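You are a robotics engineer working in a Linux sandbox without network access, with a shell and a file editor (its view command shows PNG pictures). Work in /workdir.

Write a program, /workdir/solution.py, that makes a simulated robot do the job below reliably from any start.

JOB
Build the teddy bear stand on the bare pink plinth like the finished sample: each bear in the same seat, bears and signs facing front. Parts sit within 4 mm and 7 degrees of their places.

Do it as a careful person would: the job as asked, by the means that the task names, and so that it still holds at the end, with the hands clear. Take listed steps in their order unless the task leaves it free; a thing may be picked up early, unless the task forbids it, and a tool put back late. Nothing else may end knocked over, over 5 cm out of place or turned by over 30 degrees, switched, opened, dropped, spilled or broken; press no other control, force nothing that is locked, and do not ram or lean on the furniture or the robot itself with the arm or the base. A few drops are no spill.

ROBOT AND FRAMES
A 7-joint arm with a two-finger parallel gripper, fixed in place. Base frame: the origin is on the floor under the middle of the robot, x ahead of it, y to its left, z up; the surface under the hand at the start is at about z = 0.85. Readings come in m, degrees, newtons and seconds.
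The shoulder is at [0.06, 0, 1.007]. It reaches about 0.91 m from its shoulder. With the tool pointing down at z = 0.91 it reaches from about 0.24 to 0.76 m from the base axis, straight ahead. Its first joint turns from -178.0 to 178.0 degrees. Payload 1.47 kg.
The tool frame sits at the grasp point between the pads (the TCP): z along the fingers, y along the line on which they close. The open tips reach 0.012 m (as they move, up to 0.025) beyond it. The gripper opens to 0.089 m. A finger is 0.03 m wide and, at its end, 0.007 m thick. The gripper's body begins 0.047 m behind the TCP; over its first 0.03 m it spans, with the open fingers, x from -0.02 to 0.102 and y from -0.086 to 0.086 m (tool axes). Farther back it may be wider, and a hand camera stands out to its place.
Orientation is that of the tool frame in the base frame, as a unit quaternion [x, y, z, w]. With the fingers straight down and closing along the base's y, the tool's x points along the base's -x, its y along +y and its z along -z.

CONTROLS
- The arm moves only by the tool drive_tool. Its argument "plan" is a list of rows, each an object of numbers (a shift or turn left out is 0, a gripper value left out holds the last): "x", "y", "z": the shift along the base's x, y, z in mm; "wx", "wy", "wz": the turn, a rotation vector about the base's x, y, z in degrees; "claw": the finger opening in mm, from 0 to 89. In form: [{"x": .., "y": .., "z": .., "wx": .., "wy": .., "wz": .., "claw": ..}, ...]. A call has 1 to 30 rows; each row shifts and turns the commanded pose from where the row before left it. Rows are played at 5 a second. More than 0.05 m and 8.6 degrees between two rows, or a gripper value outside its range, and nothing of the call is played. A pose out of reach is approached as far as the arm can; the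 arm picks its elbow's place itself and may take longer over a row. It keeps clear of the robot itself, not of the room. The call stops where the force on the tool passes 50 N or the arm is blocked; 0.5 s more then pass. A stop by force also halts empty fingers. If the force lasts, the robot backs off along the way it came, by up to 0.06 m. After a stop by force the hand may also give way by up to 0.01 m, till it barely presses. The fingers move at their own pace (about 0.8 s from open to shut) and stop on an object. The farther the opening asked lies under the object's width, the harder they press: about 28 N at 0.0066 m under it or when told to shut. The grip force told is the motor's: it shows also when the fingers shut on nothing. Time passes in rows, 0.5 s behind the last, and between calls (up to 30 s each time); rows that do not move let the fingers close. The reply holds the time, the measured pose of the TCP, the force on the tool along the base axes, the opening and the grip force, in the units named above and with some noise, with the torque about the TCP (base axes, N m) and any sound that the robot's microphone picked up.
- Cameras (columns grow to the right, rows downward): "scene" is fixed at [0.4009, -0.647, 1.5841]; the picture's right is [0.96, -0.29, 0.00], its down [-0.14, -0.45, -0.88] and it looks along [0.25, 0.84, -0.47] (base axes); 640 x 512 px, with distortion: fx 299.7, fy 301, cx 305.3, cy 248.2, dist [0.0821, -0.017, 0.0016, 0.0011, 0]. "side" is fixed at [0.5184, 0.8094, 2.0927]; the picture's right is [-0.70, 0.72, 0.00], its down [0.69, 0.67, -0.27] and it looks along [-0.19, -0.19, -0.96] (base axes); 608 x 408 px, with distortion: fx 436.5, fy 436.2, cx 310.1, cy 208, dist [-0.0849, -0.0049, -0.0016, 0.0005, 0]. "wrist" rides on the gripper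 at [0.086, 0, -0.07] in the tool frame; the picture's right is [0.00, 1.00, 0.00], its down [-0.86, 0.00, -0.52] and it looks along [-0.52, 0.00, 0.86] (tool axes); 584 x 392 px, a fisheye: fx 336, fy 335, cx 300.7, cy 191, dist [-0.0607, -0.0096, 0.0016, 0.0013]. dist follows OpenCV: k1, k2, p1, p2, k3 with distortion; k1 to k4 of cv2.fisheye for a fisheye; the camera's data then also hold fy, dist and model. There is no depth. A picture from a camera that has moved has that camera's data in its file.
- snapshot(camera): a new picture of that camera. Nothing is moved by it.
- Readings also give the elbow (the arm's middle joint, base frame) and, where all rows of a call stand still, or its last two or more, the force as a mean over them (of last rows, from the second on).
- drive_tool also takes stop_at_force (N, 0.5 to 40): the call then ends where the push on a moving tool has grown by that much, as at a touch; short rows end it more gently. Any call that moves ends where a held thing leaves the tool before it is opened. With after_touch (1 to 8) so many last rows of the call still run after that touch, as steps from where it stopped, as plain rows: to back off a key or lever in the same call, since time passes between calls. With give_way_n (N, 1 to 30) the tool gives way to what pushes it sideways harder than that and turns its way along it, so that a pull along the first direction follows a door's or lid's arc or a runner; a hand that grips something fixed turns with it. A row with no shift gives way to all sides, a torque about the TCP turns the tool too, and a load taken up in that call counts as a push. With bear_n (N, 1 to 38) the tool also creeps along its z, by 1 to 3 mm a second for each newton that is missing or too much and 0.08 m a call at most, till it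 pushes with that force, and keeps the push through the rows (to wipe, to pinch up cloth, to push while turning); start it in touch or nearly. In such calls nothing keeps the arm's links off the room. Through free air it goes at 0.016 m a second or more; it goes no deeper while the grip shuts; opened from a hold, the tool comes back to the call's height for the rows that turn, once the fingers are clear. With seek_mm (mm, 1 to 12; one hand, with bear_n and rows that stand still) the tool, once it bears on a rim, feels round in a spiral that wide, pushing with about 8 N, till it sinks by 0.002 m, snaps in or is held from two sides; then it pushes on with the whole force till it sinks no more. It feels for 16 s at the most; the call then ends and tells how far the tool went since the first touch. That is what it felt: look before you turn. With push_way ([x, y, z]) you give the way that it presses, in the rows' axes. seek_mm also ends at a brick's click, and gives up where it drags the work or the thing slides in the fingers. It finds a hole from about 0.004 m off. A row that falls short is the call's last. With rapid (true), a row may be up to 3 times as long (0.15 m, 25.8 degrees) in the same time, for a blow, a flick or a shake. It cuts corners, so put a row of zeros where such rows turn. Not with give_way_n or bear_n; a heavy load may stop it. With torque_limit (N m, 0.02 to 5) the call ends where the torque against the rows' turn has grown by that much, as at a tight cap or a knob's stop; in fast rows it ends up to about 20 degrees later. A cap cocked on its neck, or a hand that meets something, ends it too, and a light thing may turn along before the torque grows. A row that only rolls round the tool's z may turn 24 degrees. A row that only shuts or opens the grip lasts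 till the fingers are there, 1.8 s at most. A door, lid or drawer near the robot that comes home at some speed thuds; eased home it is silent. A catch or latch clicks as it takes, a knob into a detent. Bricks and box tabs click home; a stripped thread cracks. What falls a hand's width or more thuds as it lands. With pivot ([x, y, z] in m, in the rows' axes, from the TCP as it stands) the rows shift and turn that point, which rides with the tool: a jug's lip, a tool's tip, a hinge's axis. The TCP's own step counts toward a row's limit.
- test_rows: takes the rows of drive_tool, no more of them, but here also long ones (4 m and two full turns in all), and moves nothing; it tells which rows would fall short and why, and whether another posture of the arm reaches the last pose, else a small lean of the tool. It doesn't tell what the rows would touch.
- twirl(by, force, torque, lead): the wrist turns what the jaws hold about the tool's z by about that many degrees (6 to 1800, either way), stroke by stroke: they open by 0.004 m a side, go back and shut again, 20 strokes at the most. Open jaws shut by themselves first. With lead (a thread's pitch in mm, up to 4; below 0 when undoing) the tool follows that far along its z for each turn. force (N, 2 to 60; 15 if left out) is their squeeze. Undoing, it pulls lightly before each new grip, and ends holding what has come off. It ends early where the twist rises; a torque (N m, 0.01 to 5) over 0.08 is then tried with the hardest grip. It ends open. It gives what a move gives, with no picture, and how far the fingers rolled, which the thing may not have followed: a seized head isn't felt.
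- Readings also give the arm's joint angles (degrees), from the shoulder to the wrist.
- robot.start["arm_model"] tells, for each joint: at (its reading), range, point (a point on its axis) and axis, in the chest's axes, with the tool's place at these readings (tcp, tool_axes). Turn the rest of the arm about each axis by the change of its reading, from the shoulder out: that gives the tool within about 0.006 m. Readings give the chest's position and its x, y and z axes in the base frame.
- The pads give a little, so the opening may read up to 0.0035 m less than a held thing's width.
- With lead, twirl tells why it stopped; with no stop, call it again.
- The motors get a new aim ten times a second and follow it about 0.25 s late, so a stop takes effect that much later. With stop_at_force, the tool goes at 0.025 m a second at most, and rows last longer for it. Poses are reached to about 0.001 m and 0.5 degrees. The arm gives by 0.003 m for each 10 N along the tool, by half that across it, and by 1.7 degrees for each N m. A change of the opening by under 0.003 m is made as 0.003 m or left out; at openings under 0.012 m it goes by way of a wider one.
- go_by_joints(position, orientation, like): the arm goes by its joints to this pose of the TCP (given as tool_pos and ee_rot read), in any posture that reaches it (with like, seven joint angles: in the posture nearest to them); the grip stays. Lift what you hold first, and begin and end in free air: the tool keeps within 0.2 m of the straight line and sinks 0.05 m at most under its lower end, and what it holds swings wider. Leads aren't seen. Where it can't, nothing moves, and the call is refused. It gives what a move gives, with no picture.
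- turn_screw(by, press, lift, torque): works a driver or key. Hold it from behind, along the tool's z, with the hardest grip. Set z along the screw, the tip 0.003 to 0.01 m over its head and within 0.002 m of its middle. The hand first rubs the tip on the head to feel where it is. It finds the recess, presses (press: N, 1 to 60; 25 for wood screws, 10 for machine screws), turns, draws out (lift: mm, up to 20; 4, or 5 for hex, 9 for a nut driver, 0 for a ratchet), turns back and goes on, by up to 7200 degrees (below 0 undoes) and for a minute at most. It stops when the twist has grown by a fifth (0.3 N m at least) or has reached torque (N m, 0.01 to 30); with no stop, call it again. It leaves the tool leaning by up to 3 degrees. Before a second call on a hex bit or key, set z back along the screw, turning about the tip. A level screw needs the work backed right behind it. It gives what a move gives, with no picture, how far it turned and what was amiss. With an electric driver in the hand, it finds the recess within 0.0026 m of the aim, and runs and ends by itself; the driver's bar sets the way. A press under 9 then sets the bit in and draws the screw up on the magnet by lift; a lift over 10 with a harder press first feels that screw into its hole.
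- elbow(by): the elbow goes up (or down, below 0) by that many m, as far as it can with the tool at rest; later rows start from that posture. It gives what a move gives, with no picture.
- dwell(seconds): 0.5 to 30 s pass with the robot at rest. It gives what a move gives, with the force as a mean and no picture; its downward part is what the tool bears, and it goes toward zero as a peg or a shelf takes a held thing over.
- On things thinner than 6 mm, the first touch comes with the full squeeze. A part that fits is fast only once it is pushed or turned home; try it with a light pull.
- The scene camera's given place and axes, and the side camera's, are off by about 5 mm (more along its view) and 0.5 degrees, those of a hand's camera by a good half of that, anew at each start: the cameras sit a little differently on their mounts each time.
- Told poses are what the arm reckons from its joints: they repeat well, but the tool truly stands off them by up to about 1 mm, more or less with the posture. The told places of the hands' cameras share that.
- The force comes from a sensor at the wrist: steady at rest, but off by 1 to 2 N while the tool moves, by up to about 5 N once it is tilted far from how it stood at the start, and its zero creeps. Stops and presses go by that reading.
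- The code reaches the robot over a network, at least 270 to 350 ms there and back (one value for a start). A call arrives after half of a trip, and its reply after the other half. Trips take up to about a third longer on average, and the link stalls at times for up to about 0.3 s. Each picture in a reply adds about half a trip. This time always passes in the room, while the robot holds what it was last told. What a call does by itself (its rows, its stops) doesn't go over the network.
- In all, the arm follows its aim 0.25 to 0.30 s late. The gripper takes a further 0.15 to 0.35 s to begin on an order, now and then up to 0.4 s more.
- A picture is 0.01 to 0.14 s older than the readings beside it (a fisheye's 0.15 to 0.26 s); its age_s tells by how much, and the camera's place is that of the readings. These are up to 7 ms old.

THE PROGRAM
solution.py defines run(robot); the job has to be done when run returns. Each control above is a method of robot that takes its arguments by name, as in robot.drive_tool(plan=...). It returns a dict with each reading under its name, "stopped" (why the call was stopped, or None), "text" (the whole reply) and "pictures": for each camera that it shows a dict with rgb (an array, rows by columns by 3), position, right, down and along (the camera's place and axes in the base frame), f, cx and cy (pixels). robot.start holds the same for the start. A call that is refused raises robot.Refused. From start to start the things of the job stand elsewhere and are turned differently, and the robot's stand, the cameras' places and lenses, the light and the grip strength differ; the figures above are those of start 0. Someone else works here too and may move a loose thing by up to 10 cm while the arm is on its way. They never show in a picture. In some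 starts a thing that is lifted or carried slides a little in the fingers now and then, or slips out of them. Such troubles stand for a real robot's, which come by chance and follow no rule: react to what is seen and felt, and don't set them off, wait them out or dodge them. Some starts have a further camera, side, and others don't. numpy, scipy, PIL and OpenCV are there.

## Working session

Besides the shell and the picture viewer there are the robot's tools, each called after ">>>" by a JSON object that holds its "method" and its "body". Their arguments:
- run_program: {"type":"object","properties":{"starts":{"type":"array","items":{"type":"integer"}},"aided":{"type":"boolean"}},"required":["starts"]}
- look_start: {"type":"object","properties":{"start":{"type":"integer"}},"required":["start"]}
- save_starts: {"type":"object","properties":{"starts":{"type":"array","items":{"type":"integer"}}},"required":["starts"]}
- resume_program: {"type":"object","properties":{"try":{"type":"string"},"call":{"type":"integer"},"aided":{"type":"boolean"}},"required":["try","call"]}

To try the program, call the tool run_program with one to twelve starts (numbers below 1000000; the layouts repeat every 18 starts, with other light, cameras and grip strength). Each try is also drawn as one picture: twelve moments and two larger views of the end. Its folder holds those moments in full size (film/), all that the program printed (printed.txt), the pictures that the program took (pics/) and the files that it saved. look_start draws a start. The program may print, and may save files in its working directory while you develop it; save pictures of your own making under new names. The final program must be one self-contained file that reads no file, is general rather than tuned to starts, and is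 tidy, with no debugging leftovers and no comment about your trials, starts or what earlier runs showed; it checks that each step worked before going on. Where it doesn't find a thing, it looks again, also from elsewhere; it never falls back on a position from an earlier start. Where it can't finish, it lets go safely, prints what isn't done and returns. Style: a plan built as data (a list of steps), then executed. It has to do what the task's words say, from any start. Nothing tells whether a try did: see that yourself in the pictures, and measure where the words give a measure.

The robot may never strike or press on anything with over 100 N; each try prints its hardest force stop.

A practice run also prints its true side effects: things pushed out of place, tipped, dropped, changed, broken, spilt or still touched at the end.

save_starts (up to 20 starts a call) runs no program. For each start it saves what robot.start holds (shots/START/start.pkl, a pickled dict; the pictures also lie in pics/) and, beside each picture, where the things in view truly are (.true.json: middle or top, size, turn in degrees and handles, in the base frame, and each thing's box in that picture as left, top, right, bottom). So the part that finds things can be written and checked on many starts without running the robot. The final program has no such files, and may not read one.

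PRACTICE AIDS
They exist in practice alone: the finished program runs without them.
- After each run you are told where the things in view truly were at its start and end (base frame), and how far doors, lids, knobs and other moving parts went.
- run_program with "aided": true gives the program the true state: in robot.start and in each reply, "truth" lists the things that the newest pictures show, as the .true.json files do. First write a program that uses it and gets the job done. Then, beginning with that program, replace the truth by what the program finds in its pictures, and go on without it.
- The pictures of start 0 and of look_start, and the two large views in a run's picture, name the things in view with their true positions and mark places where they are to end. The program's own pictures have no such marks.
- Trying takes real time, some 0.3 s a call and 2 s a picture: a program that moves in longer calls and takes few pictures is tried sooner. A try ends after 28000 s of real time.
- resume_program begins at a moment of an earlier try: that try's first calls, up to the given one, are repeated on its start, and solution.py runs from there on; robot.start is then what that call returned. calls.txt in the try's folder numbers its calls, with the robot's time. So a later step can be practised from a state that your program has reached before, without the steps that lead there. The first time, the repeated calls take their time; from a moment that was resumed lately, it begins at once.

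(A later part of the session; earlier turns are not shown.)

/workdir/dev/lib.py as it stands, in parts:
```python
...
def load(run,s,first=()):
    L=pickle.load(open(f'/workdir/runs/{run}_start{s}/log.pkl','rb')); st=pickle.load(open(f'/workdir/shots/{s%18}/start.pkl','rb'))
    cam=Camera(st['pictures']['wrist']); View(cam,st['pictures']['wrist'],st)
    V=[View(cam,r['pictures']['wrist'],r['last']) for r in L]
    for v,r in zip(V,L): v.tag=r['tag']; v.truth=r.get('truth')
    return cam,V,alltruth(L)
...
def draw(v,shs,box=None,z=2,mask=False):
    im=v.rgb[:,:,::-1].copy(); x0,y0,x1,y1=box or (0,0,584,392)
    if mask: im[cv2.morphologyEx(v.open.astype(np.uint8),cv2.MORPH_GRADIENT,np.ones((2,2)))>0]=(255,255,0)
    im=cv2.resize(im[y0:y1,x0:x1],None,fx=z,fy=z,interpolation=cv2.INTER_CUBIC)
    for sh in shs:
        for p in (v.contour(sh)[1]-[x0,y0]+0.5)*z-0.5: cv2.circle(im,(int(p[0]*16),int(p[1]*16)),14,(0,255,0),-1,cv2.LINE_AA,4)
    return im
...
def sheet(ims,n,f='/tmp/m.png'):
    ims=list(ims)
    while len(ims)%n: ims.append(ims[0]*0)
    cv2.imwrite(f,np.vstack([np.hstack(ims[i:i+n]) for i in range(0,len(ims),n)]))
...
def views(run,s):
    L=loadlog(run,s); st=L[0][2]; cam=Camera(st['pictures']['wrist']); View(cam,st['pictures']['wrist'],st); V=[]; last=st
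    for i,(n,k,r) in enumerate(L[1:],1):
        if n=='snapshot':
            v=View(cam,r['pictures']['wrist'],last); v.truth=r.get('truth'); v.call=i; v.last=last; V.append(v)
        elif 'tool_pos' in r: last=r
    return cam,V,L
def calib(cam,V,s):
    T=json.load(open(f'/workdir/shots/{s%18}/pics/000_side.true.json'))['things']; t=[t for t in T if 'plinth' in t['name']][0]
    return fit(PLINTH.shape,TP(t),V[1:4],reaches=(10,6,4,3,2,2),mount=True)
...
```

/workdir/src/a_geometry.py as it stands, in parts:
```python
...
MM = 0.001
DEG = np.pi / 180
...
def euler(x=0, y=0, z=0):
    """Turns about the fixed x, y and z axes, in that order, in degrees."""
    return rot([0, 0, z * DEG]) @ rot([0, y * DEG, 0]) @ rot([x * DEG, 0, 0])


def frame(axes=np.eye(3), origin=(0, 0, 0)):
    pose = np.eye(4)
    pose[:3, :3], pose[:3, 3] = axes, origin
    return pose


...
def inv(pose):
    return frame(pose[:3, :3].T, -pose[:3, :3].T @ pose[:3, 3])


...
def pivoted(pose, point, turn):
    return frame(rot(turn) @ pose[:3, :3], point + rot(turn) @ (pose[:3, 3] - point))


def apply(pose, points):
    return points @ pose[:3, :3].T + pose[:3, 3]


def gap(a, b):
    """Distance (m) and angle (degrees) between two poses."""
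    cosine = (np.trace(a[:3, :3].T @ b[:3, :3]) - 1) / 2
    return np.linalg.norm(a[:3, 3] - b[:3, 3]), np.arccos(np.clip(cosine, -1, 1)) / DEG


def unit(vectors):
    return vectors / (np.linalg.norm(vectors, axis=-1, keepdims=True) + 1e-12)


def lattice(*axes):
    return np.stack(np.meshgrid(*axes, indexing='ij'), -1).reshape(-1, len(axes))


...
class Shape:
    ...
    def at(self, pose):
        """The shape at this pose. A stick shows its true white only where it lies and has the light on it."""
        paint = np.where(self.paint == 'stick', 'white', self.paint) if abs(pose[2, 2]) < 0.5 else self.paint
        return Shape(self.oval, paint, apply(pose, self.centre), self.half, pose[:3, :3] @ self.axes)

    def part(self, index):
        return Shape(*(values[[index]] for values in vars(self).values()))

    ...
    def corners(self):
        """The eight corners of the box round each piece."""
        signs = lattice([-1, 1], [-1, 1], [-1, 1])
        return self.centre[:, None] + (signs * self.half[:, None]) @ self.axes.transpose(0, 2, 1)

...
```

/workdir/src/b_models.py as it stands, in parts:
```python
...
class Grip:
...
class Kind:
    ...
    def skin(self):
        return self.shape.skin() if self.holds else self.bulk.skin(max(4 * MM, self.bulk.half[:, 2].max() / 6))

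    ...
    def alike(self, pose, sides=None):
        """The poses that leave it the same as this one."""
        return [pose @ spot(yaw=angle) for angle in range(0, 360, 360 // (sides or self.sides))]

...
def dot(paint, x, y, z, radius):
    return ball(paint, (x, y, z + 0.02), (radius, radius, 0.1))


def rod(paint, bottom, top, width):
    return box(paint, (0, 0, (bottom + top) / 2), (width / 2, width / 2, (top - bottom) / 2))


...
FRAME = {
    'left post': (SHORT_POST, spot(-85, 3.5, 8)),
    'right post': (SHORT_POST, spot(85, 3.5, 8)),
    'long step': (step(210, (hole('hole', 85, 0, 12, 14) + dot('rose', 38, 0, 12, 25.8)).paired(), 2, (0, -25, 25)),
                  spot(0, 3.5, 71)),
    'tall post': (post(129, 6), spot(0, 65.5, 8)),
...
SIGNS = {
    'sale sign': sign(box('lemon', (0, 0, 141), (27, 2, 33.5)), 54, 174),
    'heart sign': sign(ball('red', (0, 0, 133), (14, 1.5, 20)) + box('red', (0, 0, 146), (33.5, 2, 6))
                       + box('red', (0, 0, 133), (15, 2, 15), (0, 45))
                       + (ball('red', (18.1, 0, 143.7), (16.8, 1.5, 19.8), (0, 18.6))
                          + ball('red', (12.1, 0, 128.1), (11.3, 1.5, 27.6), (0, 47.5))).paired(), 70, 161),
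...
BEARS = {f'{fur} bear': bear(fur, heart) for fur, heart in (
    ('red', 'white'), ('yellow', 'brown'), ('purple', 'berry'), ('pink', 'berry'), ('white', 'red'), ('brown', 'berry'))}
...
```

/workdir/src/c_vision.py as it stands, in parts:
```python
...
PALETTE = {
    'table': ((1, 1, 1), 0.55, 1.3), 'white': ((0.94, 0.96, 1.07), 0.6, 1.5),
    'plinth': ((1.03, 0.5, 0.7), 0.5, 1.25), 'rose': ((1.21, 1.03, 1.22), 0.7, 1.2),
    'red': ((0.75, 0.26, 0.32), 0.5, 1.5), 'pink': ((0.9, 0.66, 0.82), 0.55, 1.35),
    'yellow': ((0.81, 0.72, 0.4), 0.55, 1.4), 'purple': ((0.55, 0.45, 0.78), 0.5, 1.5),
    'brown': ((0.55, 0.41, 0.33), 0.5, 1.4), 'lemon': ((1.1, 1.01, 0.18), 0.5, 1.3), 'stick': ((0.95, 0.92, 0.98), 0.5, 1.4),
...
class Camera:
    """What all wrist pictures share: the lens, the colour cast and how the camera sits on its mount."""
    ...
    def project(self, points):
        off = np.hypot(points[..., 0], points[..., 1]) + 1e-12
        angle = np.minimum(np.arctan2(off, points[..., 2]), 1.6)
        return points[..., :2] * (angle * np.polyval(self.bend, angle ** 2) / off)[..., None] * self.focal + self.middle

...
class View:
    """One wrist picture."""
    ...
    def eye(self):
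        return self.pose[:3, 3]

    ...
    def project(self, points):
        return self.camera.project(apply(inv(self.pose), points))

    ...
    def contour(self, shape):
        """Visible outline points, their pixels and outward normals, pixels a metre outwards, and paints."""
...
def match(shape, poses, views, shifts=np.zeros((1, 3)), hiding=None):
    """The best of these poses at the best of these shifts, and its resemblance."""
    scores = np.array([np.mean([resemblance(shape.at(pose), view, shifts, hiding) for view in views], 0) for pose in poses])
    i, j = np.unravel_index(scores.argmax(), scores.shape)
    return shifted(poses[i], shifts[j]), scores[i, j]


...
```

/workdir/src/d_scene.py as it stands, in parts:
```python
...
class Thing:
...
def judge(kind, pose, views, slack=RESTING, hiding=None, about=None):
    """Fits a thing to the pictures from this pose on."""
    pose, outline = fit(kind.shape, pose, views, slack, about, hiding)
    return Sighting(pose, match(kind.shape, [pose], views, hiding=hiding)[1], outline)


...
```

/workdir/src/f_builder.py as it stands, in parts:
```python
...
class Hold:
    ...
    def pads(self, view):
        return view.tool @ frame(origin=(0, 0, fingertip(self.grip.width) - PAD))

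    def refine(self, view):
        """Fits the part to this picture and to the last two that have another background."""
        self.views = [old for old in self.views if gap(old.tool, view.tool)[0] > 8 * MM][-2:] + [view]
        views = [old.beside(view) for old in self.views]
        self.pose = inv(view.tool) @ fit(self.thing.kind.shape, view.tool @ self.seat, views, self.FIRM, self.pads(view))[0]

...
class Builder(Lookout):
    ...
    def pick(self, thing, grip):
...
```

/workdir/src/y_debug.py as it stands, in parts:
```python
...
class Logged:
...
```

```bash
cd /workdir && export OMP_NUM_THREADS=1 OPENBLAS_NUM_THREADS=1 && cat > dev/held_set.py <<'E'
# collects the sequences of pictures of held parts, with truth
exec(open('/workdir/dev/lib.py').read())
import re,os
KINDS={**{n:k for n,(k,_) in FRAME.items()},**SIGNS,**BEARS}
def tname(n): return Logged.NAMES.get(n,'pocket bear' if 'bear' in n else n)
def mid(kind,pose): return apply(pose,np.array([0,0,kind.bulk.corners()[...,2].max()/2]))
def sequences(run,s):
    d=f'/workdir/runs/{run:03d}_start{s}'
    cam,V,L=views(run,s)
    if os.path.exists(d+'/states.pkl'): cam.mount=pickle.load(open(d+'/states.pkl','rb'))[-1]['mount']
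    else: calib(cam,V,s)
    name=None; n=0; out=[]; cur=None
    for l in open(d+'/debug.txt'):
        for m in re.finditer(r'\[pic (\d+)',l):
            n=int(m[1])
            if cur is not None:
                if V[n].last['opening']<cur['open']+.002 and V[n].last['opening']>cur['open']-.006 and V[n].last['opening']>.001: cur['views'].append(n)
                else: cur=None
        if m:=re.match(r'([a-z]+ [a-z]+) [0-9.]+$',l): name=m[1]; cur=None
        if (m:=re.match(r'    grip (0\.\d+) ',l)) and name in KINDS:
            v=V[n]; kind=KINDS[name]; ts=[t for t in v.truth or [] if t['name']==tname(name)]
            if not ts: continue
            t=min(ts,key=lambda t:np.linalg.norm(v.tool[:3,3]-t['centre']))
            if t['tilt']>3: continue
            pose=frame(euler(z=t['yaw']),np.array(t['centre'])-mid(kind,np.eye(4)))
            g=min(((g,p) for g in kind.grips for p in kind.alike(pose)),key=lambda gp:np.dot(gap(gp[1]@gp[0].pose,v.tool),[1000,1]))
            if np.dot(gap(g[1]@g[0].pose,v.tool),[1000,1])>8: continue
            cur=dict(name=name,grip=g[0],open=float(m[1]),views=[],before=n,lean=round(np.arcsin(v.tool[2,0])/DEG)); out.append(cur)
    return cam,V,out
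def error(name,pose,v):
    ts=[t for t in v.truth or [] if t['name']==tname(name)]
    if not ts: return None
    c=mid(KINDS[name],pose); t=min(ts,key=lambda t:np.linalg.norm(c-t['centre']))
    return np.linalg.norm(c-t['centre'])/MM, abs(np.arccos(min(1,pose[2,2]))/DEG-t['tilt'])
E
cat > /tmp/h1.py <<'E'
exec(open('/workdir/dev/held_set.py').read())
import io
R=[]
dirs=sorted(d for r in range(25,33) for d in glob.glob(f'/workdir/runs/{r:03d}_start*'))[int(sys.argv[1])::2]
for d in dirs:
    run,s=int(d.split('/')[-1][:3]),int(d.split('start')[1])
    cam,V,seqs=sequences(run,s)
    for q in seqs:
        kind=KINDS[q['name']]; h=Hold(Thing(q['name'],kind),q['grip'],None,inv(q['grip'].pose),inv(q['grip'].pose))
        for n in q['views'][:5]:
            v=V[n]; tool,pads=v.tool,h.pads(v); pose=tool@h.pose
            seen,guesses=judge(kind,pose,[v],h.FIRM,about=pads),[pose]
            if seen.outline<0.7:
                line=np.arange(-12,13,3)*MM
                for angles in np.arange(-28,29,4).reshape(-1,3):
                    poses=[pivoted(pose,pads[:3,3],a*DEG*pads[:3,1]) for a in angles]
                    guesses.append(match(kind.shape,poses,[v],lattice(line,[0],line)@tool[:3,:3].T)[0])
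            al=[judge(kind,g,[v],h.LOOSE,about=pads) for g in guesses]
            cnt=lambda p:len(v.contour(kind.shape.at(p))[0])
            e=error(q['name'],seen.pose,v)
            if e is None: continue
            R.append(dict(id=(run,s,n),name=q['name'],lean=q['lean'],old=(seen.colour,seen.outline,cnt(seen.pose),*e),
                new=[(a.colour,a.outline,cnt(a.pose),*error(q['name'],a.pose,v),gap(a.pose,pose)[1],max(0,(apply(a.pose,kind.middle)-apply(pose,kind.middle))[2]),gap(a.pose,pose)[0]) for a in al]))
            if e[0]>3 or e[1]>3: break
            h.refine(v)
    pickle.dump(R,open(f'/tmp/held{sys.argv[1]}.pkl','wb'))
E
(python /tmp/h1.py 0 > /tmp/h0.log 2>&1 &  python /tmp/h1.py 1 > /tmp/h1.log 2>&1; wait); tail -3 /tmp/h0.log /tmp/h1.log
```

```text
tail: option used in invalid context -- 3
```

```bash
cd /workdir && cat /tmp/h0.log /tmp/h1.log | tail -n 5; cat > /tmp/h2.py <<'E'
import pickle,numpy as np
R=pickle.load(open('/tmp/held0.pkl','rb'))+pickle.load(open('/tmp/held1.pkl','rb'))
print(len(R))
def decide(r,p,nv=1):
    c0,o0,n0,e0,t0=r['old']
    def merit(a): return a[1]*min(1,a[2]/max(n0,1))**p+a[0]/2
    a=max(r['new'],key=merit)
    doubt=.12+min(.2,.05*a[6]/1e-3)+.008*a[5]
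    likely=(a[0]>.15 and a[1]>.38 and a[1]+a[0]/2>.55) or (a[0]>0 and a[1]>.7)
    return likely and merit(a)>o0+c0/2+doubt/np.sqrt(nv),a,merit(a)-o0-c0/2,doubt
for p in (0,.5,1):
    print('p',p)
    for r in R:
        d,a,g,db=decide(r,p,2); true=r['old'][3]>3 or r['old'][4]>3
        if (d and not true and (a[3]>2.5 or a[4]>3)) or (true and (p==1 or not d)):
            print('  ','TRUE ' if true else 'false','det' if d else '---',r['id'],r['name'],r['lean'],'old',np.round(r['old'],2),'new',np.round(a[:6],2),round(g,2),round(db,2))
E
python /tmp/h2.py | sed 's/  */ /g'
```

```text
               ~~~~~~~~~^^^^^^^
  File "<string>", line 11, in sequences
  File "<string>", line 49, in calib
  File "<string>", line 615, in fit
IndexError: list index out of range
608
p 0
 TRUE --- (27, 0, 99) square step 8 old [6.70e-01 9.00e-01 2.28e+02 3.08e+00 1.90e-01] new [ 0.68 0.91 228. 2.09 0.75 0.61] 0.01 0.17
 false det (28, 10, 290) yellow bear 0 old [ 0.52 0.64 176. 1.4 0.67] new [ 0.53 0.75 170. 4.35 2.76 4.69] 0.11 0.16
 false det (28, 10, 292) yellow bear 0 old [ 0.52 0.7 176. 1.49 0.58] new [ 0.54 0.82 171. 4.03 2.73 4.49] 0.13 0.16
 TRUE --- (28, 6, 118) red bear 16 old [ 0.48 0.5 167. 1.81 5.64] new [ 0.49 0.51 167. 4.42 3.88 2.13] 0.01 0.14
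 false det (27, 12, 104) tall post 16 old [ 0.55 0.77 74. 1.71 0.31] new [ 0.57 0.86 78. 5.47 1.18 1.67] 0.1 0.13
 false det (27, 12, 105) tall post 16 old [ 0.56 0.76 75. 1.72 0.2 ] new [ 0.57 0.87 77. 5.08 1.08 1.39] 0.12 0.13
 false det (27, 12, 106) tall post 16 old [ 0.56 0.72 75. 2.15 0.25] new [ 0.58 0.92 77. 5.98 1.07 1.37] 0.21 0.13
 false det (28, 4, 307) square step 32 old [ 0.51 0.62 250. 2.94 1.69] new [ 0.57 0.92 247. 2.46 3.3 5.3 ] 0.33 0.16
 false det (28, 9, 165) tall post 16 old [ 0.5 0.84 82. 0.81 1. ] new [ 0.52 0.94 85. 5.57 2.49 1.75] 0.11 0.13
p 0.5
 TRUE --- (27, 0, 99) square step 8 old [6.70e-01 9.00e-01 2.28e+02 3.08e+00 1.90e-01] new [ 0.68 0.91 228. 2.09 0.75 0.61] 0.01 0.17
 false det (28, 10, 292) yellow bear 0 old [ 0.52 0.7 176. 1.49 0.58] new [ 0.54 0.82 171. 4.03 2.73 4.49] 0.12 0.16
 TRUE --- (28, 6, 118) red bear 16 old [ 0.48 0.5 167. 1.81 5.64] new [ 0.49 0.51 167. 4.42 3.88 2.13] 0.01 0.14
 false det (27, 12, 104) tall post 16 old [ 0.55 0.77 74. 1.71 0.31] new [ 0.57 0.86 78. 5.47 1.18 1.67] 0.1 0.13
 false det (27, 12, 105) tall post 16 old [ 0.56 0.76 75. 1.72 0.2 ] new [ 0.57 0.87 77. 5.08 1.08 1.39] 0.12 0.13
 false det (27, 12, 106) tall post 16 old [ 0.56 0.72 75. 2.15 0.25] new [ 0.58 0.92 77. 5.98 1.07 1.37] 0.21 0.13
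 false det (28, 4, 307) square step 32 old [ 0.51 0.62 250. 2.94 1.69] new [ 0.57 0.92 247. 2.46 3.3 5.3 ] 0.33 0.16
 false det (28, 9, 165) tall post 16 old [ 0.5 0.84 82. 0.81 1. ] new [ 0.52 0.94 85. 5.57 2.49 1.75] 0.11 0.13
p 1
 TRUE --- (27, 0, 99) square step 8 old [6.70e-01 9.00e-01 2.28e+02 3.08e+00 1.90e-01] new [ 0.68 0.91 228. 2.09 0.75 0.61] 0.01 0.17
 TRUE det (28, 6, 103) long step 32 old [5.00e-01 4.90e-01 6.66e+02 3.96e+00 2.70e-01] new [5.00e-01 9.50e-01 6.76e+02 1.42e+00 2.90e-01 5.40e-01] 0.46 0.12
 TRUE --- (28, 6, 118) red bear 16 old [ 0.48 0.5 167. 1.81 5.64] new [ 0.49 0.51 167. 4.42 3.88 2.13] 0.01 0.14
 TRUE det (27, 12, 36) sale sign -24 old [8.000e-02 6.800e-01 2.950e+02 3.339e+01 8.000e-02] new [2.500e-01 7.900e-01 2.880e+02 1.239e+01 4.200e-01 4.000e-01] 0.17 0.12
 false det (27, 12, 104) tall post 16 old [ 0.55 0.77 74. 1.71 0.31] new [ 0.57 0.86 78. 5.47 1.18 1.67] 0.1 0.13
 false det (27, 12, 105) tall post 16 old [ 0.56 0.76 75. 1.72 0.2 ] new [ 0.57 0.87 77. 5.08 1.08 1.39] 0.12 0.13
 false det (27, 12, 106) tall post 16 old [ 0.56 0.72 75. 2.15 0.25] new [ 0.58 0.92 77. 5.98 1.07 1.37] 0.21 0.13
 false det (28, 4, 307) square step 32 old [ 0.51 0.62 250. 2.94 1.69] new [ 0.57 0.92 247. 2.46 3.3 5.3 ] 0.32 0.16
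 false det (28, 9, 165) tall post 16 old [ 0.5 0.84 82. 0.81 1. ] new [ 0.52 0.94 85. 5.57 2.49 1.75] 0.11 0.13
```

```bash
cd /workdir && export OMP_NUM_THREADS=1 OPENBLAS_NUM_THREADS=1 && sed -i 's/for r in range(25,33)/for r in (25,26,27,28,30,31,32)/' /tmp/h1.py && (python /tmp/h1.py 0 > /tmp/h0.log 2>&1 &  python /tmp/h1.py 1 > /tmp/h1.log 2>&1; wait); cat /tmp/h0.log /tmp/h1.log | tail -n 5; sed -i 's/^import pickle,numpy as np/import pickle,numpy as np; np.set_printoptions(suppress=True)/; s/for p in (0,.5,1)/for p in (0,1)/' /tmp/h2.py; python /tmp/h2.py | sed 's/  */ /g'
```

```text
1465
p 0
 TRUE --- (27, 0, 99) square step 8 old [ 0.67 0.9 228. 3.08 0.19] new [ 0.68 0.91 228. 2.09 0.75 0.61] 0.01 0.17
 false det (28, 10, 290) yellow bear 0 old [ 0.52 0.64 176. 1.4 0.67] new [ 0.53 0.75 170. 4.35 2.76 4.69] 0.11 0.16
 false det (28, 10, 292) yellow bear 0 old [ 0.52 0.7 176. 1.49 0.58] new [ 0.54 0.82 171. 4.03 2.73 4.49] 0.13 0.16
 TRUE --- (28, 6, 118) red bear 16 old [ 0.48 0.5 167. 1.81 5.64] new [ 0.49 0.51 167. 4.42 3.88 2.13] 0.01 0.14
 TRUE --- (30, 29, 101) heart sign 0 old [ 0.22 0.87 155. 3.93 0.85] new [ 0.21 0.81 189. 5.1 2.01 1.48] -0.07 0.33
 TRUE --- (30, 34, 114) heart sign 0 old [ 0.28 0.88 158. 3.03 0.14] new [ 0.26 0.87 156. 2.12 0.61 0.74] -0.03 0.13
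 false det (31, 29, 82) tall post 8 old [ 0.57 0.85 102. 1.5 0.73] new [ 0.61 0.95 104. 5.75 0.87 1.9 ] 0.12 0.14
 TRUE --- (31, 29, 101) heart sign 0 old [ 0.19 0.9 162. 3.12 0.56] new [ 0.21 0.92 163. 2.73 1.08 0.71] 0.03 0.14
 false det (31, 6, 99) tall post 16 old [ 0.56 0.8 75. 2.25 0.64] new [ 0.58 0.89 79. 6.3 1.71 1.23] 0.1 0.13
 false det (32, 1, 88) tall post 8 old [ 0.52 0.81 93. 1.27 0.26] new [ 0.53 0.9 94. 3.12 1.61 1.51] 0.09 0.13
 false det (32, 1, 109) sale sign 24 old [ 0.07 0.57 62. 0.8 0.39] new [ 0.11 0.76 22. 9.68 11.13 10.84] 0.22 0.21
 false det (32, 1, 110) sale sign 24 old [ 0.07 0.58 63. 0.77 0.39] new [ 0.08 0.78 17. 9.58 10.03 9.81] 0.21 0.24
 false det (32, 1, 111) sale sign 24 old [ 0.07 0.56 63. 1.3 0.38] new [ 0.11 0.79 23. 26.79 21.28 21.08] 0.25 0.29
 false det (32, 15, 139) tall post 16 old [ 0.5 0.81 75. 1.09 0.55] new [ 0.51 0.96 76. 5.6 2.05 1.91] 0.15 0.14
 false det (32, 15, 140) tall post 16 old [ 0.57 0.76 73. 1.32 0.66] new [ 0.54 0.9 75. 6.72 2.1 1.6 ] 0.13 0.13
 false det (27, 12, 104) tall post 16 old [ 0.55 0.77 74. 1.71 0.31] new [ 0.57 0.86 78. 5.47 1.18 1.67] 0.1 0.13
 false det (27, 12, 105) tall post 16 old [ 0.56 0.76 75. 1.72 0.2 ] new [ 0.57 0.87 77. 5.08 1.08 1.39] 0.12 0.13
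 false det (27, 12, 106) tall post 16 old [ 0.56 0.72 75. 2.15 0.25] new [ 0.58 0.92 77. 5.98 1.07 1.37] 0.21 0.13
 false det (28, 4, 307) square step 32 old [ 0.51 0.62 250. 2.94 1.69] new [ 0.57 0.92 247. 2.46 3.3 5.3 ] 0.33 0.16
 false det (28, 9, 165) tall post 16 old [ 0.5 0.84 82. 0.81 1. ] new [ 0.52 0.94 85. 5.57 2.49 1.75] 0.11 0.13
 false det (30, 33, 40) sale sign 16 old [ -0.01 0.54 124. 1.24 0.33] new [ 0.08 0.86 40. 18.05 12.26 12.4 ] 0.37 0.22
 false det (31, 12, 124) brown bear 8 old [ 0.63 0.59 166. 2.1 1.88] new [ 0.64 0.71 162. 5.75 1.27 3.51] 0.13 0.15
 false det (31, 12, 134) brown bear 40 old [ 0.57 0.48 221. 0.72 1.29] new [ 0.61 0.68 205. 2.55 0.67 4.19] 0.22 0.15
 false det (31, 12, 135) brown bear 40 old [ 0.54 0.44 223. 0.45 1.32] new [ 0.51 0.68 204. 3.31 0.59 4.19] 0.22 0.15
 TRUE --- (31, 33, 40) sale sign -16 old [ 0.15 0.89 276. 4.94 0.38] new [ 0.15 0.91 268. 0.97 0.31 0.33] 0.01 0.12
 TRUE --- (31, 33, 47) heart sign 0 old [ 0.29 0.76 176. 3.07 0.45] new [ 0.23 0.81 174. 6.49 1.31 1.16] 0.02 0.33
 false det (31, 33, 95) pink bear 8 old [ 0.4 0.53 164. 1.32 1.24] new [ 0.53 0.67 163. 2.01 5.16 6.89] 0.21 0.18
 false det (31, 33, 109) tall post 16 old [ 0.51 0.79 73. 0.88 0.1 ] new [ 0.54 0.88 75. 7.36 1.85 1.8 ] 0.11 0.13
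 false det (31, 33, 111) tall post 16 old [ 0.55 0.74 72. 1.62 0.34] new [ 0.59 0.9 75. 6.07 1.71 1.47] 0.19 0.13
 false det (31, 7, 137) tall post 16 old [ 0.51 0.88 71. 0.37 0.37] new [ 0.55 0.98 73. 5.14 1.04 1.12] 0.12 0.13
 false det (31, 7, 139) tall post 16 old [ 0.55 0.78 74. 0.55 0.16] new [ 0.59 0.95 76. 6.19 1.35 1.6 ] 0.19 0.13
 TRUE --- (32, 10, 140) brown bear 8 old [ 0.61 0.4 170. 1.9 3.78] new [ 0.56 0.63 171. 5.09 1.2 5.31] 0.21 0.36
 TRUE --- (32, 5, 120) red bear 8 old [ 0.58 0.64 318. 3.13 0.5 ] new [ 0.5 0.65 320. 3.24 1.29 0.98] -0.03 0.13
 false det (32, 5, 135) pink bear 8 old [ 0.54 0.61 165. 1.91 0.33] new [ 0.6 0.73 163. 5.28 5.15 5.25] 0.15 0.16
 false det (32, 9, 129) tall post 16 old [ 0.51 0.83 80. 0.65 0.33] new [ 0.53 0.94 84. 5.06 1.76 1.7 ] 0.12 0.13
p 1
 TRUE --- (27, 0, 99) square step 8 old [ 0.67 0.9 228. 3.08 0.19] new [ 0.68 0.91 228. 2.09 0.75 0.61] 0.01 0.17
 TRUE det (28, 6, 103) long step 32 old [ 0.5 0.49 666. 3.96 0.27] new [ 0.5 0.95 676. 1.42 0.29 0.54] 0.46 0.12
 TRUE --- (28, 6, 118) red bear 16 old [ 0.48 0.5 167. 1.81 5.64] new [ 0.49 0.51 167. 4.42 3.88 2.13] 0.01 0.14
 TRUE --- (30, 29, 101) heart sign 0 old [ 0.22 0.87 155. 3.93 0.85] new [ 0.21 0.81 189. 5.1 2.01 1.48] -0.07 0.33
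 TRUE --- (30, 34, 114) heart sign 0 old [ 0.28 0.88 158. 3.03 0.14] new [ 0.26 0.87 156. 2.12 0.61 0.74] -0.04 0.13
 false det (31, 29, 82) tall post 8 old [ 0.57 0.85 102. 1.5 0.73] new [ 0.61 0.95 104. 5.75 0.87 1.9 ] 0.12 0.14
 TRUE --- (31, 29, 101) heart sign 0 old [ 0.19 0.9 162. 3.12 0.56] new [ 0.21 0.92 163. 2.73 1.08 0.71] 0.03 0.14
 false det (31, 6, 99) tall post 16 old [ 0.56 0.8 75. 2.25 0.64] new [ 0.58 0.89 79. 6.3 1.71 1.23] 0.1 0.13
 false det (32, 1, 88) tall post 8 old [ 0.52 0.81 93. 1.27 0.26] new [ 0.53 0.9 94. 3.12 1.61 1.51] 0.09 0.13
 false det (32, 15, 139) tall post 16 old [ 0.5 0.81 75. 1.09 0.55] new [ 0.51 0.96 76. 5.6 2.05 1.91] 0.15 0.14
 false det (32, 15, 140) tall post 16 old [ 0.57 0.76 73. 1.32 0.66] new [ 0.54 0.9 75. 6.72 2.1 1.6 ] 0.13 0.13
 TRUE det (27, 12, 36) sale sign -24 old [ 0.08 0.68 295. 33.39 0.08] new [ 0.25 0.79 288. 12.39 0.42 0.4 ] 0.17 0.12
 false det (27, 12, 104) tall post 16 old [ 0.55 0.77 74. 1.71 0.31] new [ 0.57 0.86 78. 5.47 1.18 1.67] 0.1 0.13
 false det (27, 12, 105) tall post 16 old [ 0.56 0.76 75. 1.72 0.2 ] new [ 0.57 0.87 77. 5.08 1.08 1.39] 0.12 0.13
 false det (27, 12, 106) tall post 16 old [ 0.56 0.72 75. 2.15 0.25] new [ 0.58 0.92 77. 5.98 1.07 1.37] 0.21 0.13
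 false det (28, 4, 307) square step 32 old [ 0.51 0.62 250. 2.94 1.69] new [ 0.57 0.92 247. 2.46 3.3 5.3 ] 0.32 0.16
 false det (28, 9, 165) tall post 16 old [ 0.5 0.84 82. 0.81 1. ] new [ 0.52 0.94 85. 5.57 2.49 1.75] 0.11 0.13
 TRUE det (30, 20, 141) square step 11 old [ 0.58 0.44 233. 7.19 0.03] new [ 0.55 0.7 235. 8.52 5.25 5.29] 0.25 0.19
 TRUE det (30, 33, 210) square step 24 old [ 0.57 0.51 238. 7.65 4.43] new [ 0.63 0.74 240. 1.72 2.19 7.33] 0.25 0.18
 false det (31, 12, 124) brown bear 8 old [ 0.63 0.59 166. 2.1 1.88] new [ 0.64 0.71 162. 5.75 1.27 3.51] 0.11 0.15
 false det (31, 12, 134) brown bear 40 old [ 0.57 0.48 221. 0.72 1.29] new [ 0.61 0.68 205. 2.55 0.67 4.19] 0.17 0.15
 false det (31, 12, 135) brown bear 40 old [ 0.54 0.44 223. 0.45 1.32] new [ 0.51 0.68 204. 3.31 0.59 4.19] 0.17 0.15
 TRUE --- (31, 33, 40) sale sign -16 old [ 0.15 0.89 276. 4.94 0.38] new [ 0.15 0.91 268. 0.97 0.31 0.33] -0.01 0.12
 TRUE --- (31, 33, 47) heart sign 0 old [ 0.29 0.76 176. 3.07 0.45] new [ 0.23 0.81 174. 6.49 1.31 1.16] 0.01 0.33
 false det (31, 33, 95) pink bear 8 old [ 0.4 0.53 164. 1.32 1.24] new [ 0.53 0.67 163. 2.01 5.16 6.89] 0.2 0.18
 false det (31, 33, 109) tall post 16 old [ 0.51 0.79 73. 0.88 0.1 ] new [ 0.54 0.88 75. 7.36 1.85 1.8 ] 0.11 0.13
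 false det (31, 33, 111) tall post 16 old [ 0.55 0.74 72. 1.62 0.34] new [ 0.59 0.9 75. 6.07 1.71 1.47] 0.19 0.13
 false det (31, 7, 137) tall post 16 old [ 0.51 0.88 71. 0.37 0.37] new [ 0.55 0.98 73. 5.14 1.04 1.12] 0.12 0.13
 false det (31, 7, 139) tall post 16 old [ 0.55 0.78 74. 0.55 0.16] new [ 0.59 0.95 76. 6.19 1.35 1.6 ] 0.19 0.13
 TRUE det (32, 10, 132) square step 8 old [ 0.54 0.16 231. 5.39 0.6 ] new [ 0.65 0.7 247. 11.8 5.77 6.36] 0.59 0.17
 TRUE --- (32, 10, 140) brown bear 8 old [ 0.61 0.4 170. 1.9 3.78] new [ 0.56 0.63 171. 5.09 1.2 5.31] 0.21 0.36
 TRUE det (32, 5, 45) left post 40 old [ 0.21 0.6 39. 3.91 0.52] new [ 0.29 0.97 37. 12.66 0.17 0.45] 0.37 0.12
 TRUE --- (32, 5, 120) red bear 8 old [ 0.58 0.64 318. 3.13 0.5 ] new [ 0.5 0.65 320. 3.24 1.29 0.98] -0.03 0.13
 false det (32, 5, 135) pink bear 8 old [ 0.54 0.61 165. 1.91 0.33] new [ 0.6 0.73 163. 5.28 5.15 5.25] 0.14 0.16
 false det (32, 9, 129) tall post 16 old [ 0.51 0.83 80. 0.65 0.33] new [ 0.53 0.94 84. 5.06 1.76 1.7 ] 0.12 0.13
```

```bash
cd /workdir && export OMP_NUM_THREADS=1 OPENBLAS_NUM_THREADS=1 && cat > /tmp/h3.py <<'E'
exec(open('/workdir/dev/held_set.py').read())
ims=[]
for run,s,n in ((32,5,45),(32,5,47),(31,7,139),(27,12,106)):
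    cam,V,seqs=sequences(run,s)
    q=[q for q in seqs if n in q['views']][0]; kind=KINDS[q['name']]; h=Hold(Thing(q['name'],kind),q['grip'],None,inv(q['grip'].pose),inv(q['grip'].pose))
    v=V[n]; pose=v.tool@h.pose; pads=h.pads(v)
    a=judge(kind,pose,[v],h.FIRM,about=pads); b=judge(kind,pose,[v],h.LOOSE,about=pads)
    c=v.project(apply(pose,kind.middle)).astype(int); bx=(c[0]-45,min(c[1]-60,392-120),c[0]+45,min(c[1]+60,392))
    ims+=[draw(v,[],bx,4),draw(v,[kind.shape.at(pose)],bx,4),draw(v,[kind.shape.at(b.pose)],bx,4)]
    print(a.outline,b.outline,error(q['name'],pose,v),error(q['name'],b.pose,v))
sheet(ims,6)
E
python /tmp/h3.py
```

```text
0.59683436 0.5916868 (np.float64(1.549583834145601), np.float64(0.5918367567868519)) (np.float64(1.3421530696514454), np.float64(0.7869480913032139))
0.57894737 0.55509496 (np.float64(1.8025715356506908), np.float64(0.47556875997513415)) (np.float64(1.9657939841139986), np.float64(0.3070908124165002))
0.8 0.91017926 (np.float64(0.48609064701727644), np.float64(0.28665335527227565)) (np.float64(6.31406532844095), np.float64(1.3941522198825798))
0.7126119 0.8977079 (np.float64(2.3297990437647917), np.float64(0.439441751098471)) (np.float64(5.904731407478545), np.float64(1.0581134388626972))
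```

View /tmp/m.png

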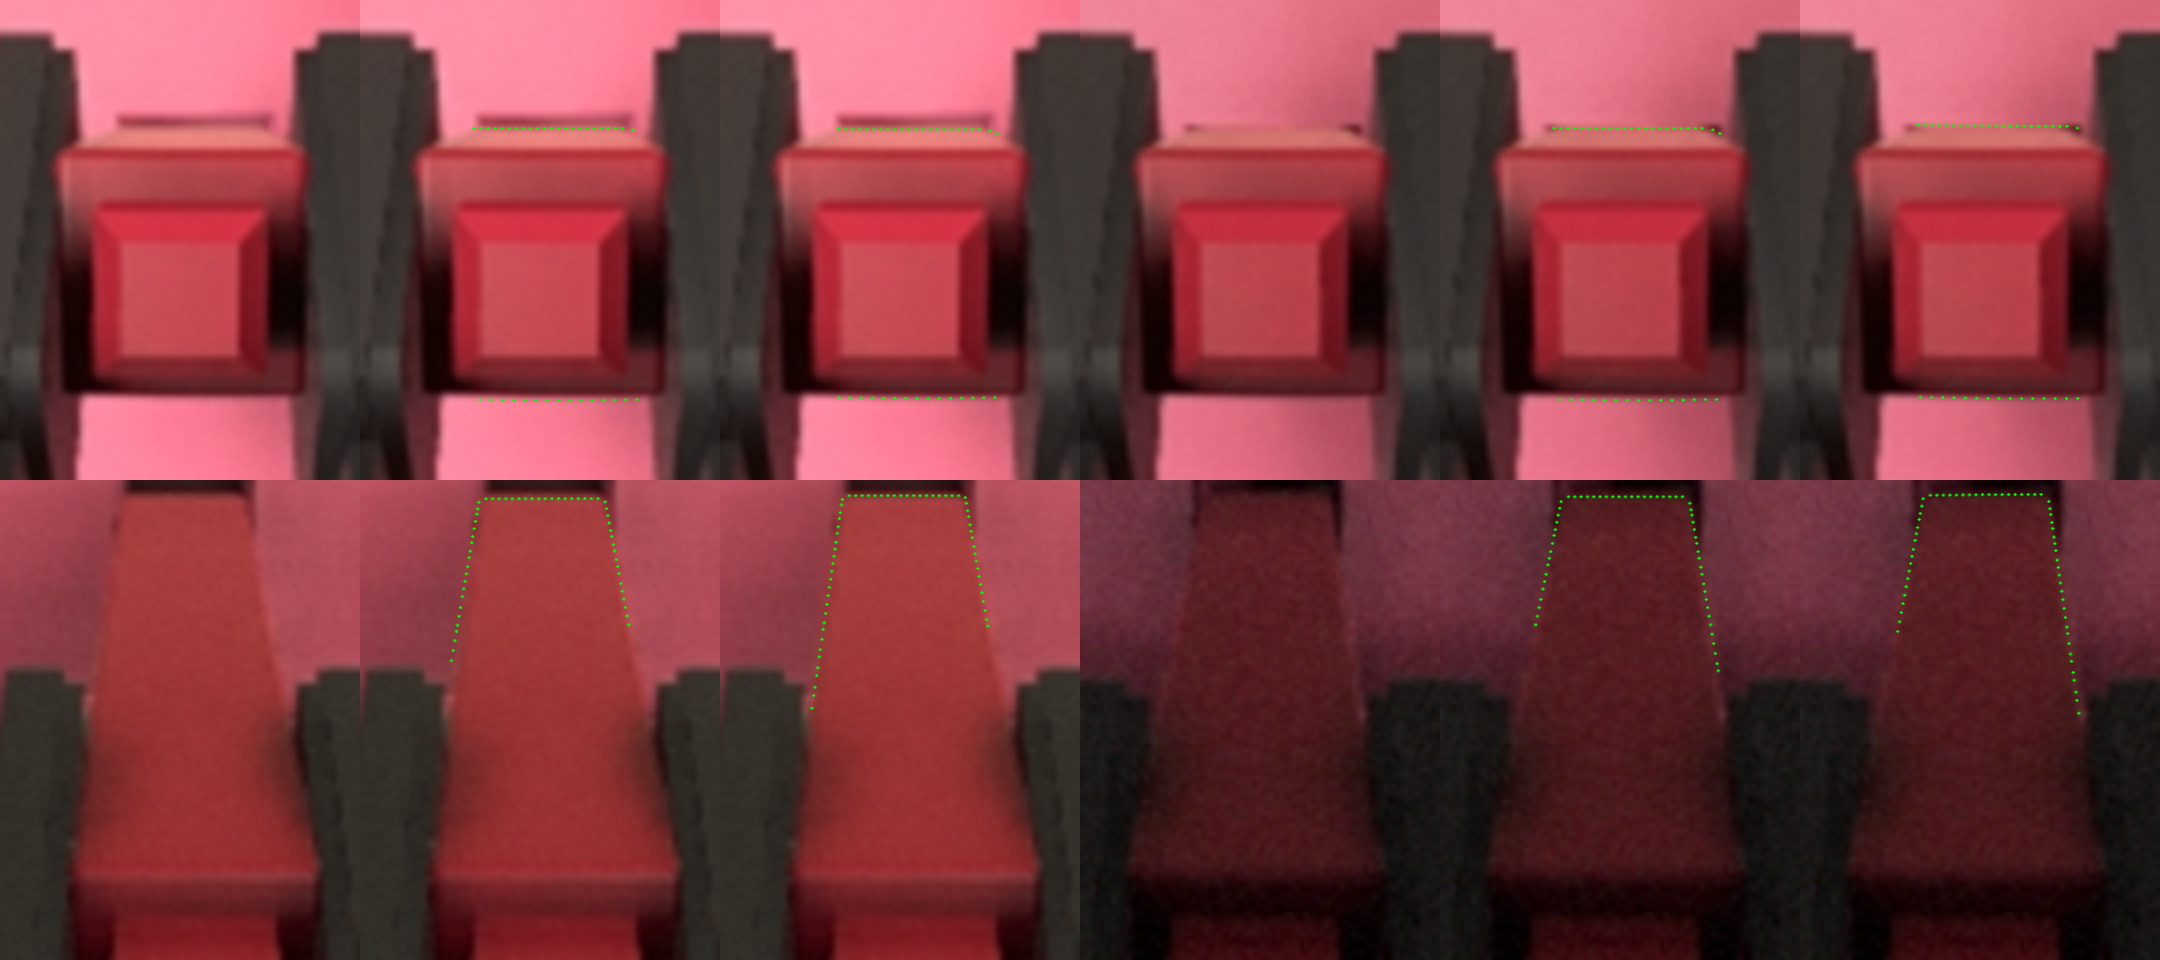

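```bash
cd /workdir && export OMP_NUM_THREADS=1 OPENBLAS_NUM_THREADS=1 && cat > /tmp/h4.py <<'E'
# cache the held sequences of posts for quick experiments
exec(open('/workdir/dev/held_set.py').read())
out=[]
dirs=sorted(d for r in (25,26,27,28,30,31,32) for d in glob.glob(f'/workdir/runs/{r:03d}_start*'))[int(sys.argv[1])::2]
for d in dirs:
    run,s=int(d.split('/')[-1][:3]),int(d.split('start')[1])
    cam,V,seqs=sequences(run,s)
    for q in seqs:
        vs=[V[q['before']]]+[V[n] for n in q['views'][:4]]
        out.append(dict(id=(run,s),name=q['name'],lean=q['lean'],grip=(q['grip'].pose,q['grip'].width),ns=[q['before']]+q['views'][:4],cam=vars(cam),
          views=[{**{k:x for k,x in vars(v).items() if k not in('camera','maps','last','rgb','open')},'rgb':cv2.imencode('.png',v.rgb)[1],'open':np.packbits(v.open)} for v in vs]))
pickle.dump(out,open(f'/tmp/seq{sys.argv[1]}.pkl','wb'))
E
(python /tmp/h4.py 0 > /tmp/h0.log 2>&1 &  python /tmp/h4.py 1 > /tmp/h1.log 2>&1; wait); cat /tmp/h0.log /tmp/h1.log | tail -n 5; ls -la /tmp/seq*.pkl
cat >> dev/held_set.py <<'E'
def cached(part,pick=lambda q:True):
    for q in pickle.load(open(f'/tmp/seq{part}.pkl','rb')):
        if not pick(q): continue
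        cam=Camera.__new__(Camera); vars(cam).update(q['cam']); vs=[]
        for d in q['views']:
            v=View.__new__(View); vars(v).update(d); v.camera=cam; v.maps={}; v.rgb=cv2.imdecode(d['rgb'],1); v.open=np.unpackbits(d['open']).reshape(392,584).astype(bool); vs.append(v)
        g=Grip(*q['grip'],0); yield q,Hold(Thing(q['name'],KINDS[q['name']]),g,None,inv(g.pose),inv(g.pose)),vs
E
cat > /tmp/h5.py <<'E'
exec(open('/workdir/dev/held_set.py').read())
def grad(v):
    g=np.log(cv2.GaussianBlur(v.rgb.astype(np.float32),(0,0),.9)+25)
    gx,gy=(cv2.Sobel(g,-1,*d) for d in ((1,0),(0,1)))
    z=np.dstack([(gx*gx-gy*gy).sum(2),2*(gx*gy).sum(2)]); m=np.linalg.norm(z,axis=2,keepdims=True)
    return z/(m+.05)
R=[]
for q,h,vs in cached(int(sys.argv[1])):
    if len(vs)<2: continue
    kind=h.thing.kind; ref=vs[0]; v=vs[1]
    mask=np.zeros((392,584),np.uint8)
    for i in range(len(kind.shape.paint)):
        cv2.fillConvexPoly(mask,cv2.convexHull(v.project(apply(v.tool@h.pose,kind.shape.part(i).skin(.004))).astype(np.int32)),1)
    mask=cv2.dilate(mask,np.ones((3,3)))*v.open
    a=grad(ref)*mask[...,None]; b=np.pad(grad(v),((12,12),(12,12),(0,0)))
    s=cv2.matchTemplate(b,a.astype(np.float32),cv2.TM_CCORR)/(a*a).sum()
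    i,j=np.unravel_index(s.argmax(),s.shape)
    e=error(q['name'],v.tool@h.pose,v)
    R.append((q['id'],q['ns'][1],q['name'],q['lean'],i-12,j-12,s.max(),e))
pickle.dump(R,open(f'/tmp/veto{sys.argv[1]}.pkl','wb'))
E
(python /tmp/h5.py 0 > /tmp/h0.log 2>&1 &  python /tmp/h5.py 1 > /tmp/h1.log 2>&1; wait); cat /tmp/h0.log /tmp/h1.log | tail -n 5
python - <<'E'
import pickle,numpy as np,collections
R=pickle.load(open('/tmp/veto0.pkl','rb'))+pickle.load(open('/tmp/veto1.pkl','rb'))
D=collections.defaultdict(list)
for r in R:
    if r[7] is None: continue
    if r[7][0]>3.5 or r[7][1]>3: print(r[:6],round(float(r[6]),2),np.round(r[7],1))
    else: D[r[2] if 'bear' not in r[2] else 'bear'].append(r[4:7])
for k,v in D.items():
    v=np.array(v); print(k,len(v),'dy',np.percentile(v[:,0],[0,5,50,95,100]),'dx',np.percentile(v[:,1],[0,5,50,95,100]),'s',np.percentile(v[:,2],[0,5,50]).round(2))
E
```

```text
-rw-r--r-- 1 agent agent 356294278 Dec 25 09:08 /tmp/seq0.pkl
-rw-r--r-- 1 agent agent 352150328 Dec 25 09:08 /tmp/seq1.pkl
((28, 6), 118, 'red bear', 16, np.int64(0), np.int64(2)) 0.3 [1.3 5.8]
((27, 12), 36, 'sale sign', -24, np.int64(9), np.int64(-9)) 0.58 [33.9  0.1]
((27, 12), 50, 'right post', 40, np.int64(-7), np.int64(0)) 0.59 [3.6 0.3]
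((30, 20), 141, 'square step', 11, np.int64(-5), np.int64(0)) 0.31 [6.6 0. ]
((30, 33), 210, 'square step', 24, np.int64(-9), np.int64(1)) 0.6 [7.2 4.6]
((31, 12), 47, 'right post', 40, np.int64(-5), np.int64(-1)) 0.69 [3.7 0.2]
((31, 33), 40, 'sale sign', -16, np.int64(-5), np.int64(1)) 0.75 [4.9 0.3]
((32, 10), 132, 'square step', 8, np.int64(-8), np.int64(-2)) 0.42 [5.  0.6]
((32, 10), 140, 'brown bear', 8, np.int64(1), np.int64(8)) 0.42 [1.8 3.8]
left post 40 dy [-5.   -3.05 -1.    2.05  3.  ] dx [-3.   -1.05  0.    3.    4.  ] s [0.35 0.44 0.62]
right post 33 dy [-5.  -5.  -1.   1.8  4. ] dx [-2.  -1.4  1.   3.   7. ] s [0.49 0.52 0.67]
long step 30 dy [-5. -3. -1.  1.  2.] dx [-3.   -2.55  0.    2.    3.  ] s [0.6  0.62 0.75]
bear 217 dy [-6. -3. -1.  1.  4.] dx [-4. -3.  0.  3.  4.] s [0.3  0.36 0.5 ]
tall post 39 dy [-6.  -4.1 -1.   1.1  3. ] dx [-2. -1.  0.  3.  4.] s [0.23 0.37 0.5 ]
square step 33 dy [-5. -4. -1.  1.  2.] dx [-4.  -3.   0.   2.8  5. ] s [0.46 0.48 0.56]
sale sign 39 dy [-12.   -4.7  -1.    1.4   7. ] dx [-9.  -3.2  1.   3.  10. ] s [0.35 0.42 0.69]
heart sign 34 dy [-11.    -9.35  -4.     0.7    3.  ] dx [-2.  -1.   0.5  2.   3. ] s [0.48 0.55 0.67]
```

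```bash
cd /workdir && export OMP_NUM_THREADS=1 OPENBLAS_NUM_THREADS=1 && cat > /tmp/h6.py <<'E'
exec(open('/workdir/dev/held_set.py').read())
PALETTE['peg']=PALETTE['red']
import dataclasses
def detailed(height): return rod('red', 0.5, height - 11.5, 19.8) + rod('peg', height - 12, height - 1.8, 12) + rod('peg', height - 8, height, 8.4)
R=[]
for q,h,vs in cached(int(sys.argv[1]),lambda q:'post' in q['name']):
    if len(vs)<2: continue
    kind=h.thing.kind; k2=dataclasses.replace(kind,shape=detailed(129 if 'tall' in q['name'] else 74)); row=[]
    for k in (kind,k2):
        h2=Hold(Thing(q['name'],k),h.grip,None,h.seat,h.seat)
        for v in vs[1:4]: h2.refine(v)
        d=(v.tool@h2.pose-v.tool@h.seat)[:3,3]; x=unit(v.tool[:3,0]*[1,1,0])
        a=judge(k,v.tool@h2.pose,[v],h.FIRM,about=h.pads(v)); b=judge(k,v.tool@h2.pose,[v],h.LOOSE,about=h.pads(v))
        row+=[d@x/MM,a.outline,b.outline,gap(a.pose,b.pose)[0]/MM]
    R.append((q['id'],q['name'],q['lean'],row))
pickle.dump(R,open(f'/tmp/peg{sys.argv[1]}.pkl','wb'))
E
(python /tmp/h6.py 0 > /tmp/h0.log 2>&1 &  python /tmp/h6.py 1 > /tmp/h1.log 2>&1; wait); cat /tmp/h0.log /tmp/h1.log | tail -n 5
python - <<'E'
import pickle,numpy as np,collections
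np.set_printoptions(suppress=True,linewidth=150)
R=pickle.load(open('/tmp/peg0.pkl','rb'))+pickle.load(open('/tmp/peg1.pkl','rb'))
D=collections.defaultdict(list)
for r in R: D['tall' in r[1],r[2]].append(r[3])
for k,v in sorted(D.items()):
    v=np.array(v); print(k,len(v),'mean',v.mean(0).round(2),'sd',v.std(0)[[0,4]].round(2))
E
```

```text
(False, -8) 1 mean [-0.27  0.84  0.87  0.14 -0.24  0.84  0.87  0.15] sd [0. 0.]
(False, 0) 7 mean [0.09 0.89 0.89 1.61 0.1  0.89 0.89 1.55] sd [0.5  0.51]
(False, 7) 1 mean [-0.21  0.92  0.85  6.46 -0.26  0.91  0.82  5.9 ] sd [0. 0.]
(False, 8) 32 mean [-0.06  0.87  0.86  3.66 -0.07  0.86  0.85  3.09] sd [0.6  0.61]
(False, 16) 12 mean [0.1  0.91 0.9  1.58 0.09 0.85 0.84 1.79] sd [0.51 0.51]
(False, 24) 10 mean [0.15 0.93 0.92 1.65 0.08 0.9  0.88 2.37] sd [0.41 0.42]
(False, 32) 2 mean [0.17 0.88 0.86 0.5  0.15 0.78 0.85 1.67] sd [0.37 0.34]
(False, 40) 7 mean [-0.45  0.93  0.91  0.8  -0.44  0.89  0.9   2.39] sd [1.22 1.16]
(False, 48) 3 mean [ 0.03  1.    1.    0.28 -0.01  0.96  0.97  0.43] sd [0.52 0.53]
(True, 0) 2 mean [-0.8   0.87  0.89  0.39 -0.8   0.88  0.84  0.84] sd [0.58 0.58]
(True, 8) 23 mean [0.11 0.85 0.87 1.79 0.12 0.85 0.85 1.7 ] sd [0.63 0.62]
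(True, 16) 12 mean [0.07 0.85 0.9  3.88 0.03 0.85 0.9  3.04] sd [0.58 0.58]
(True, 24) 2 mean [0.76 0.82 0.76 4.41 0.71 0.83 0.9  3.19] sd [0.41 0.4 ]
```

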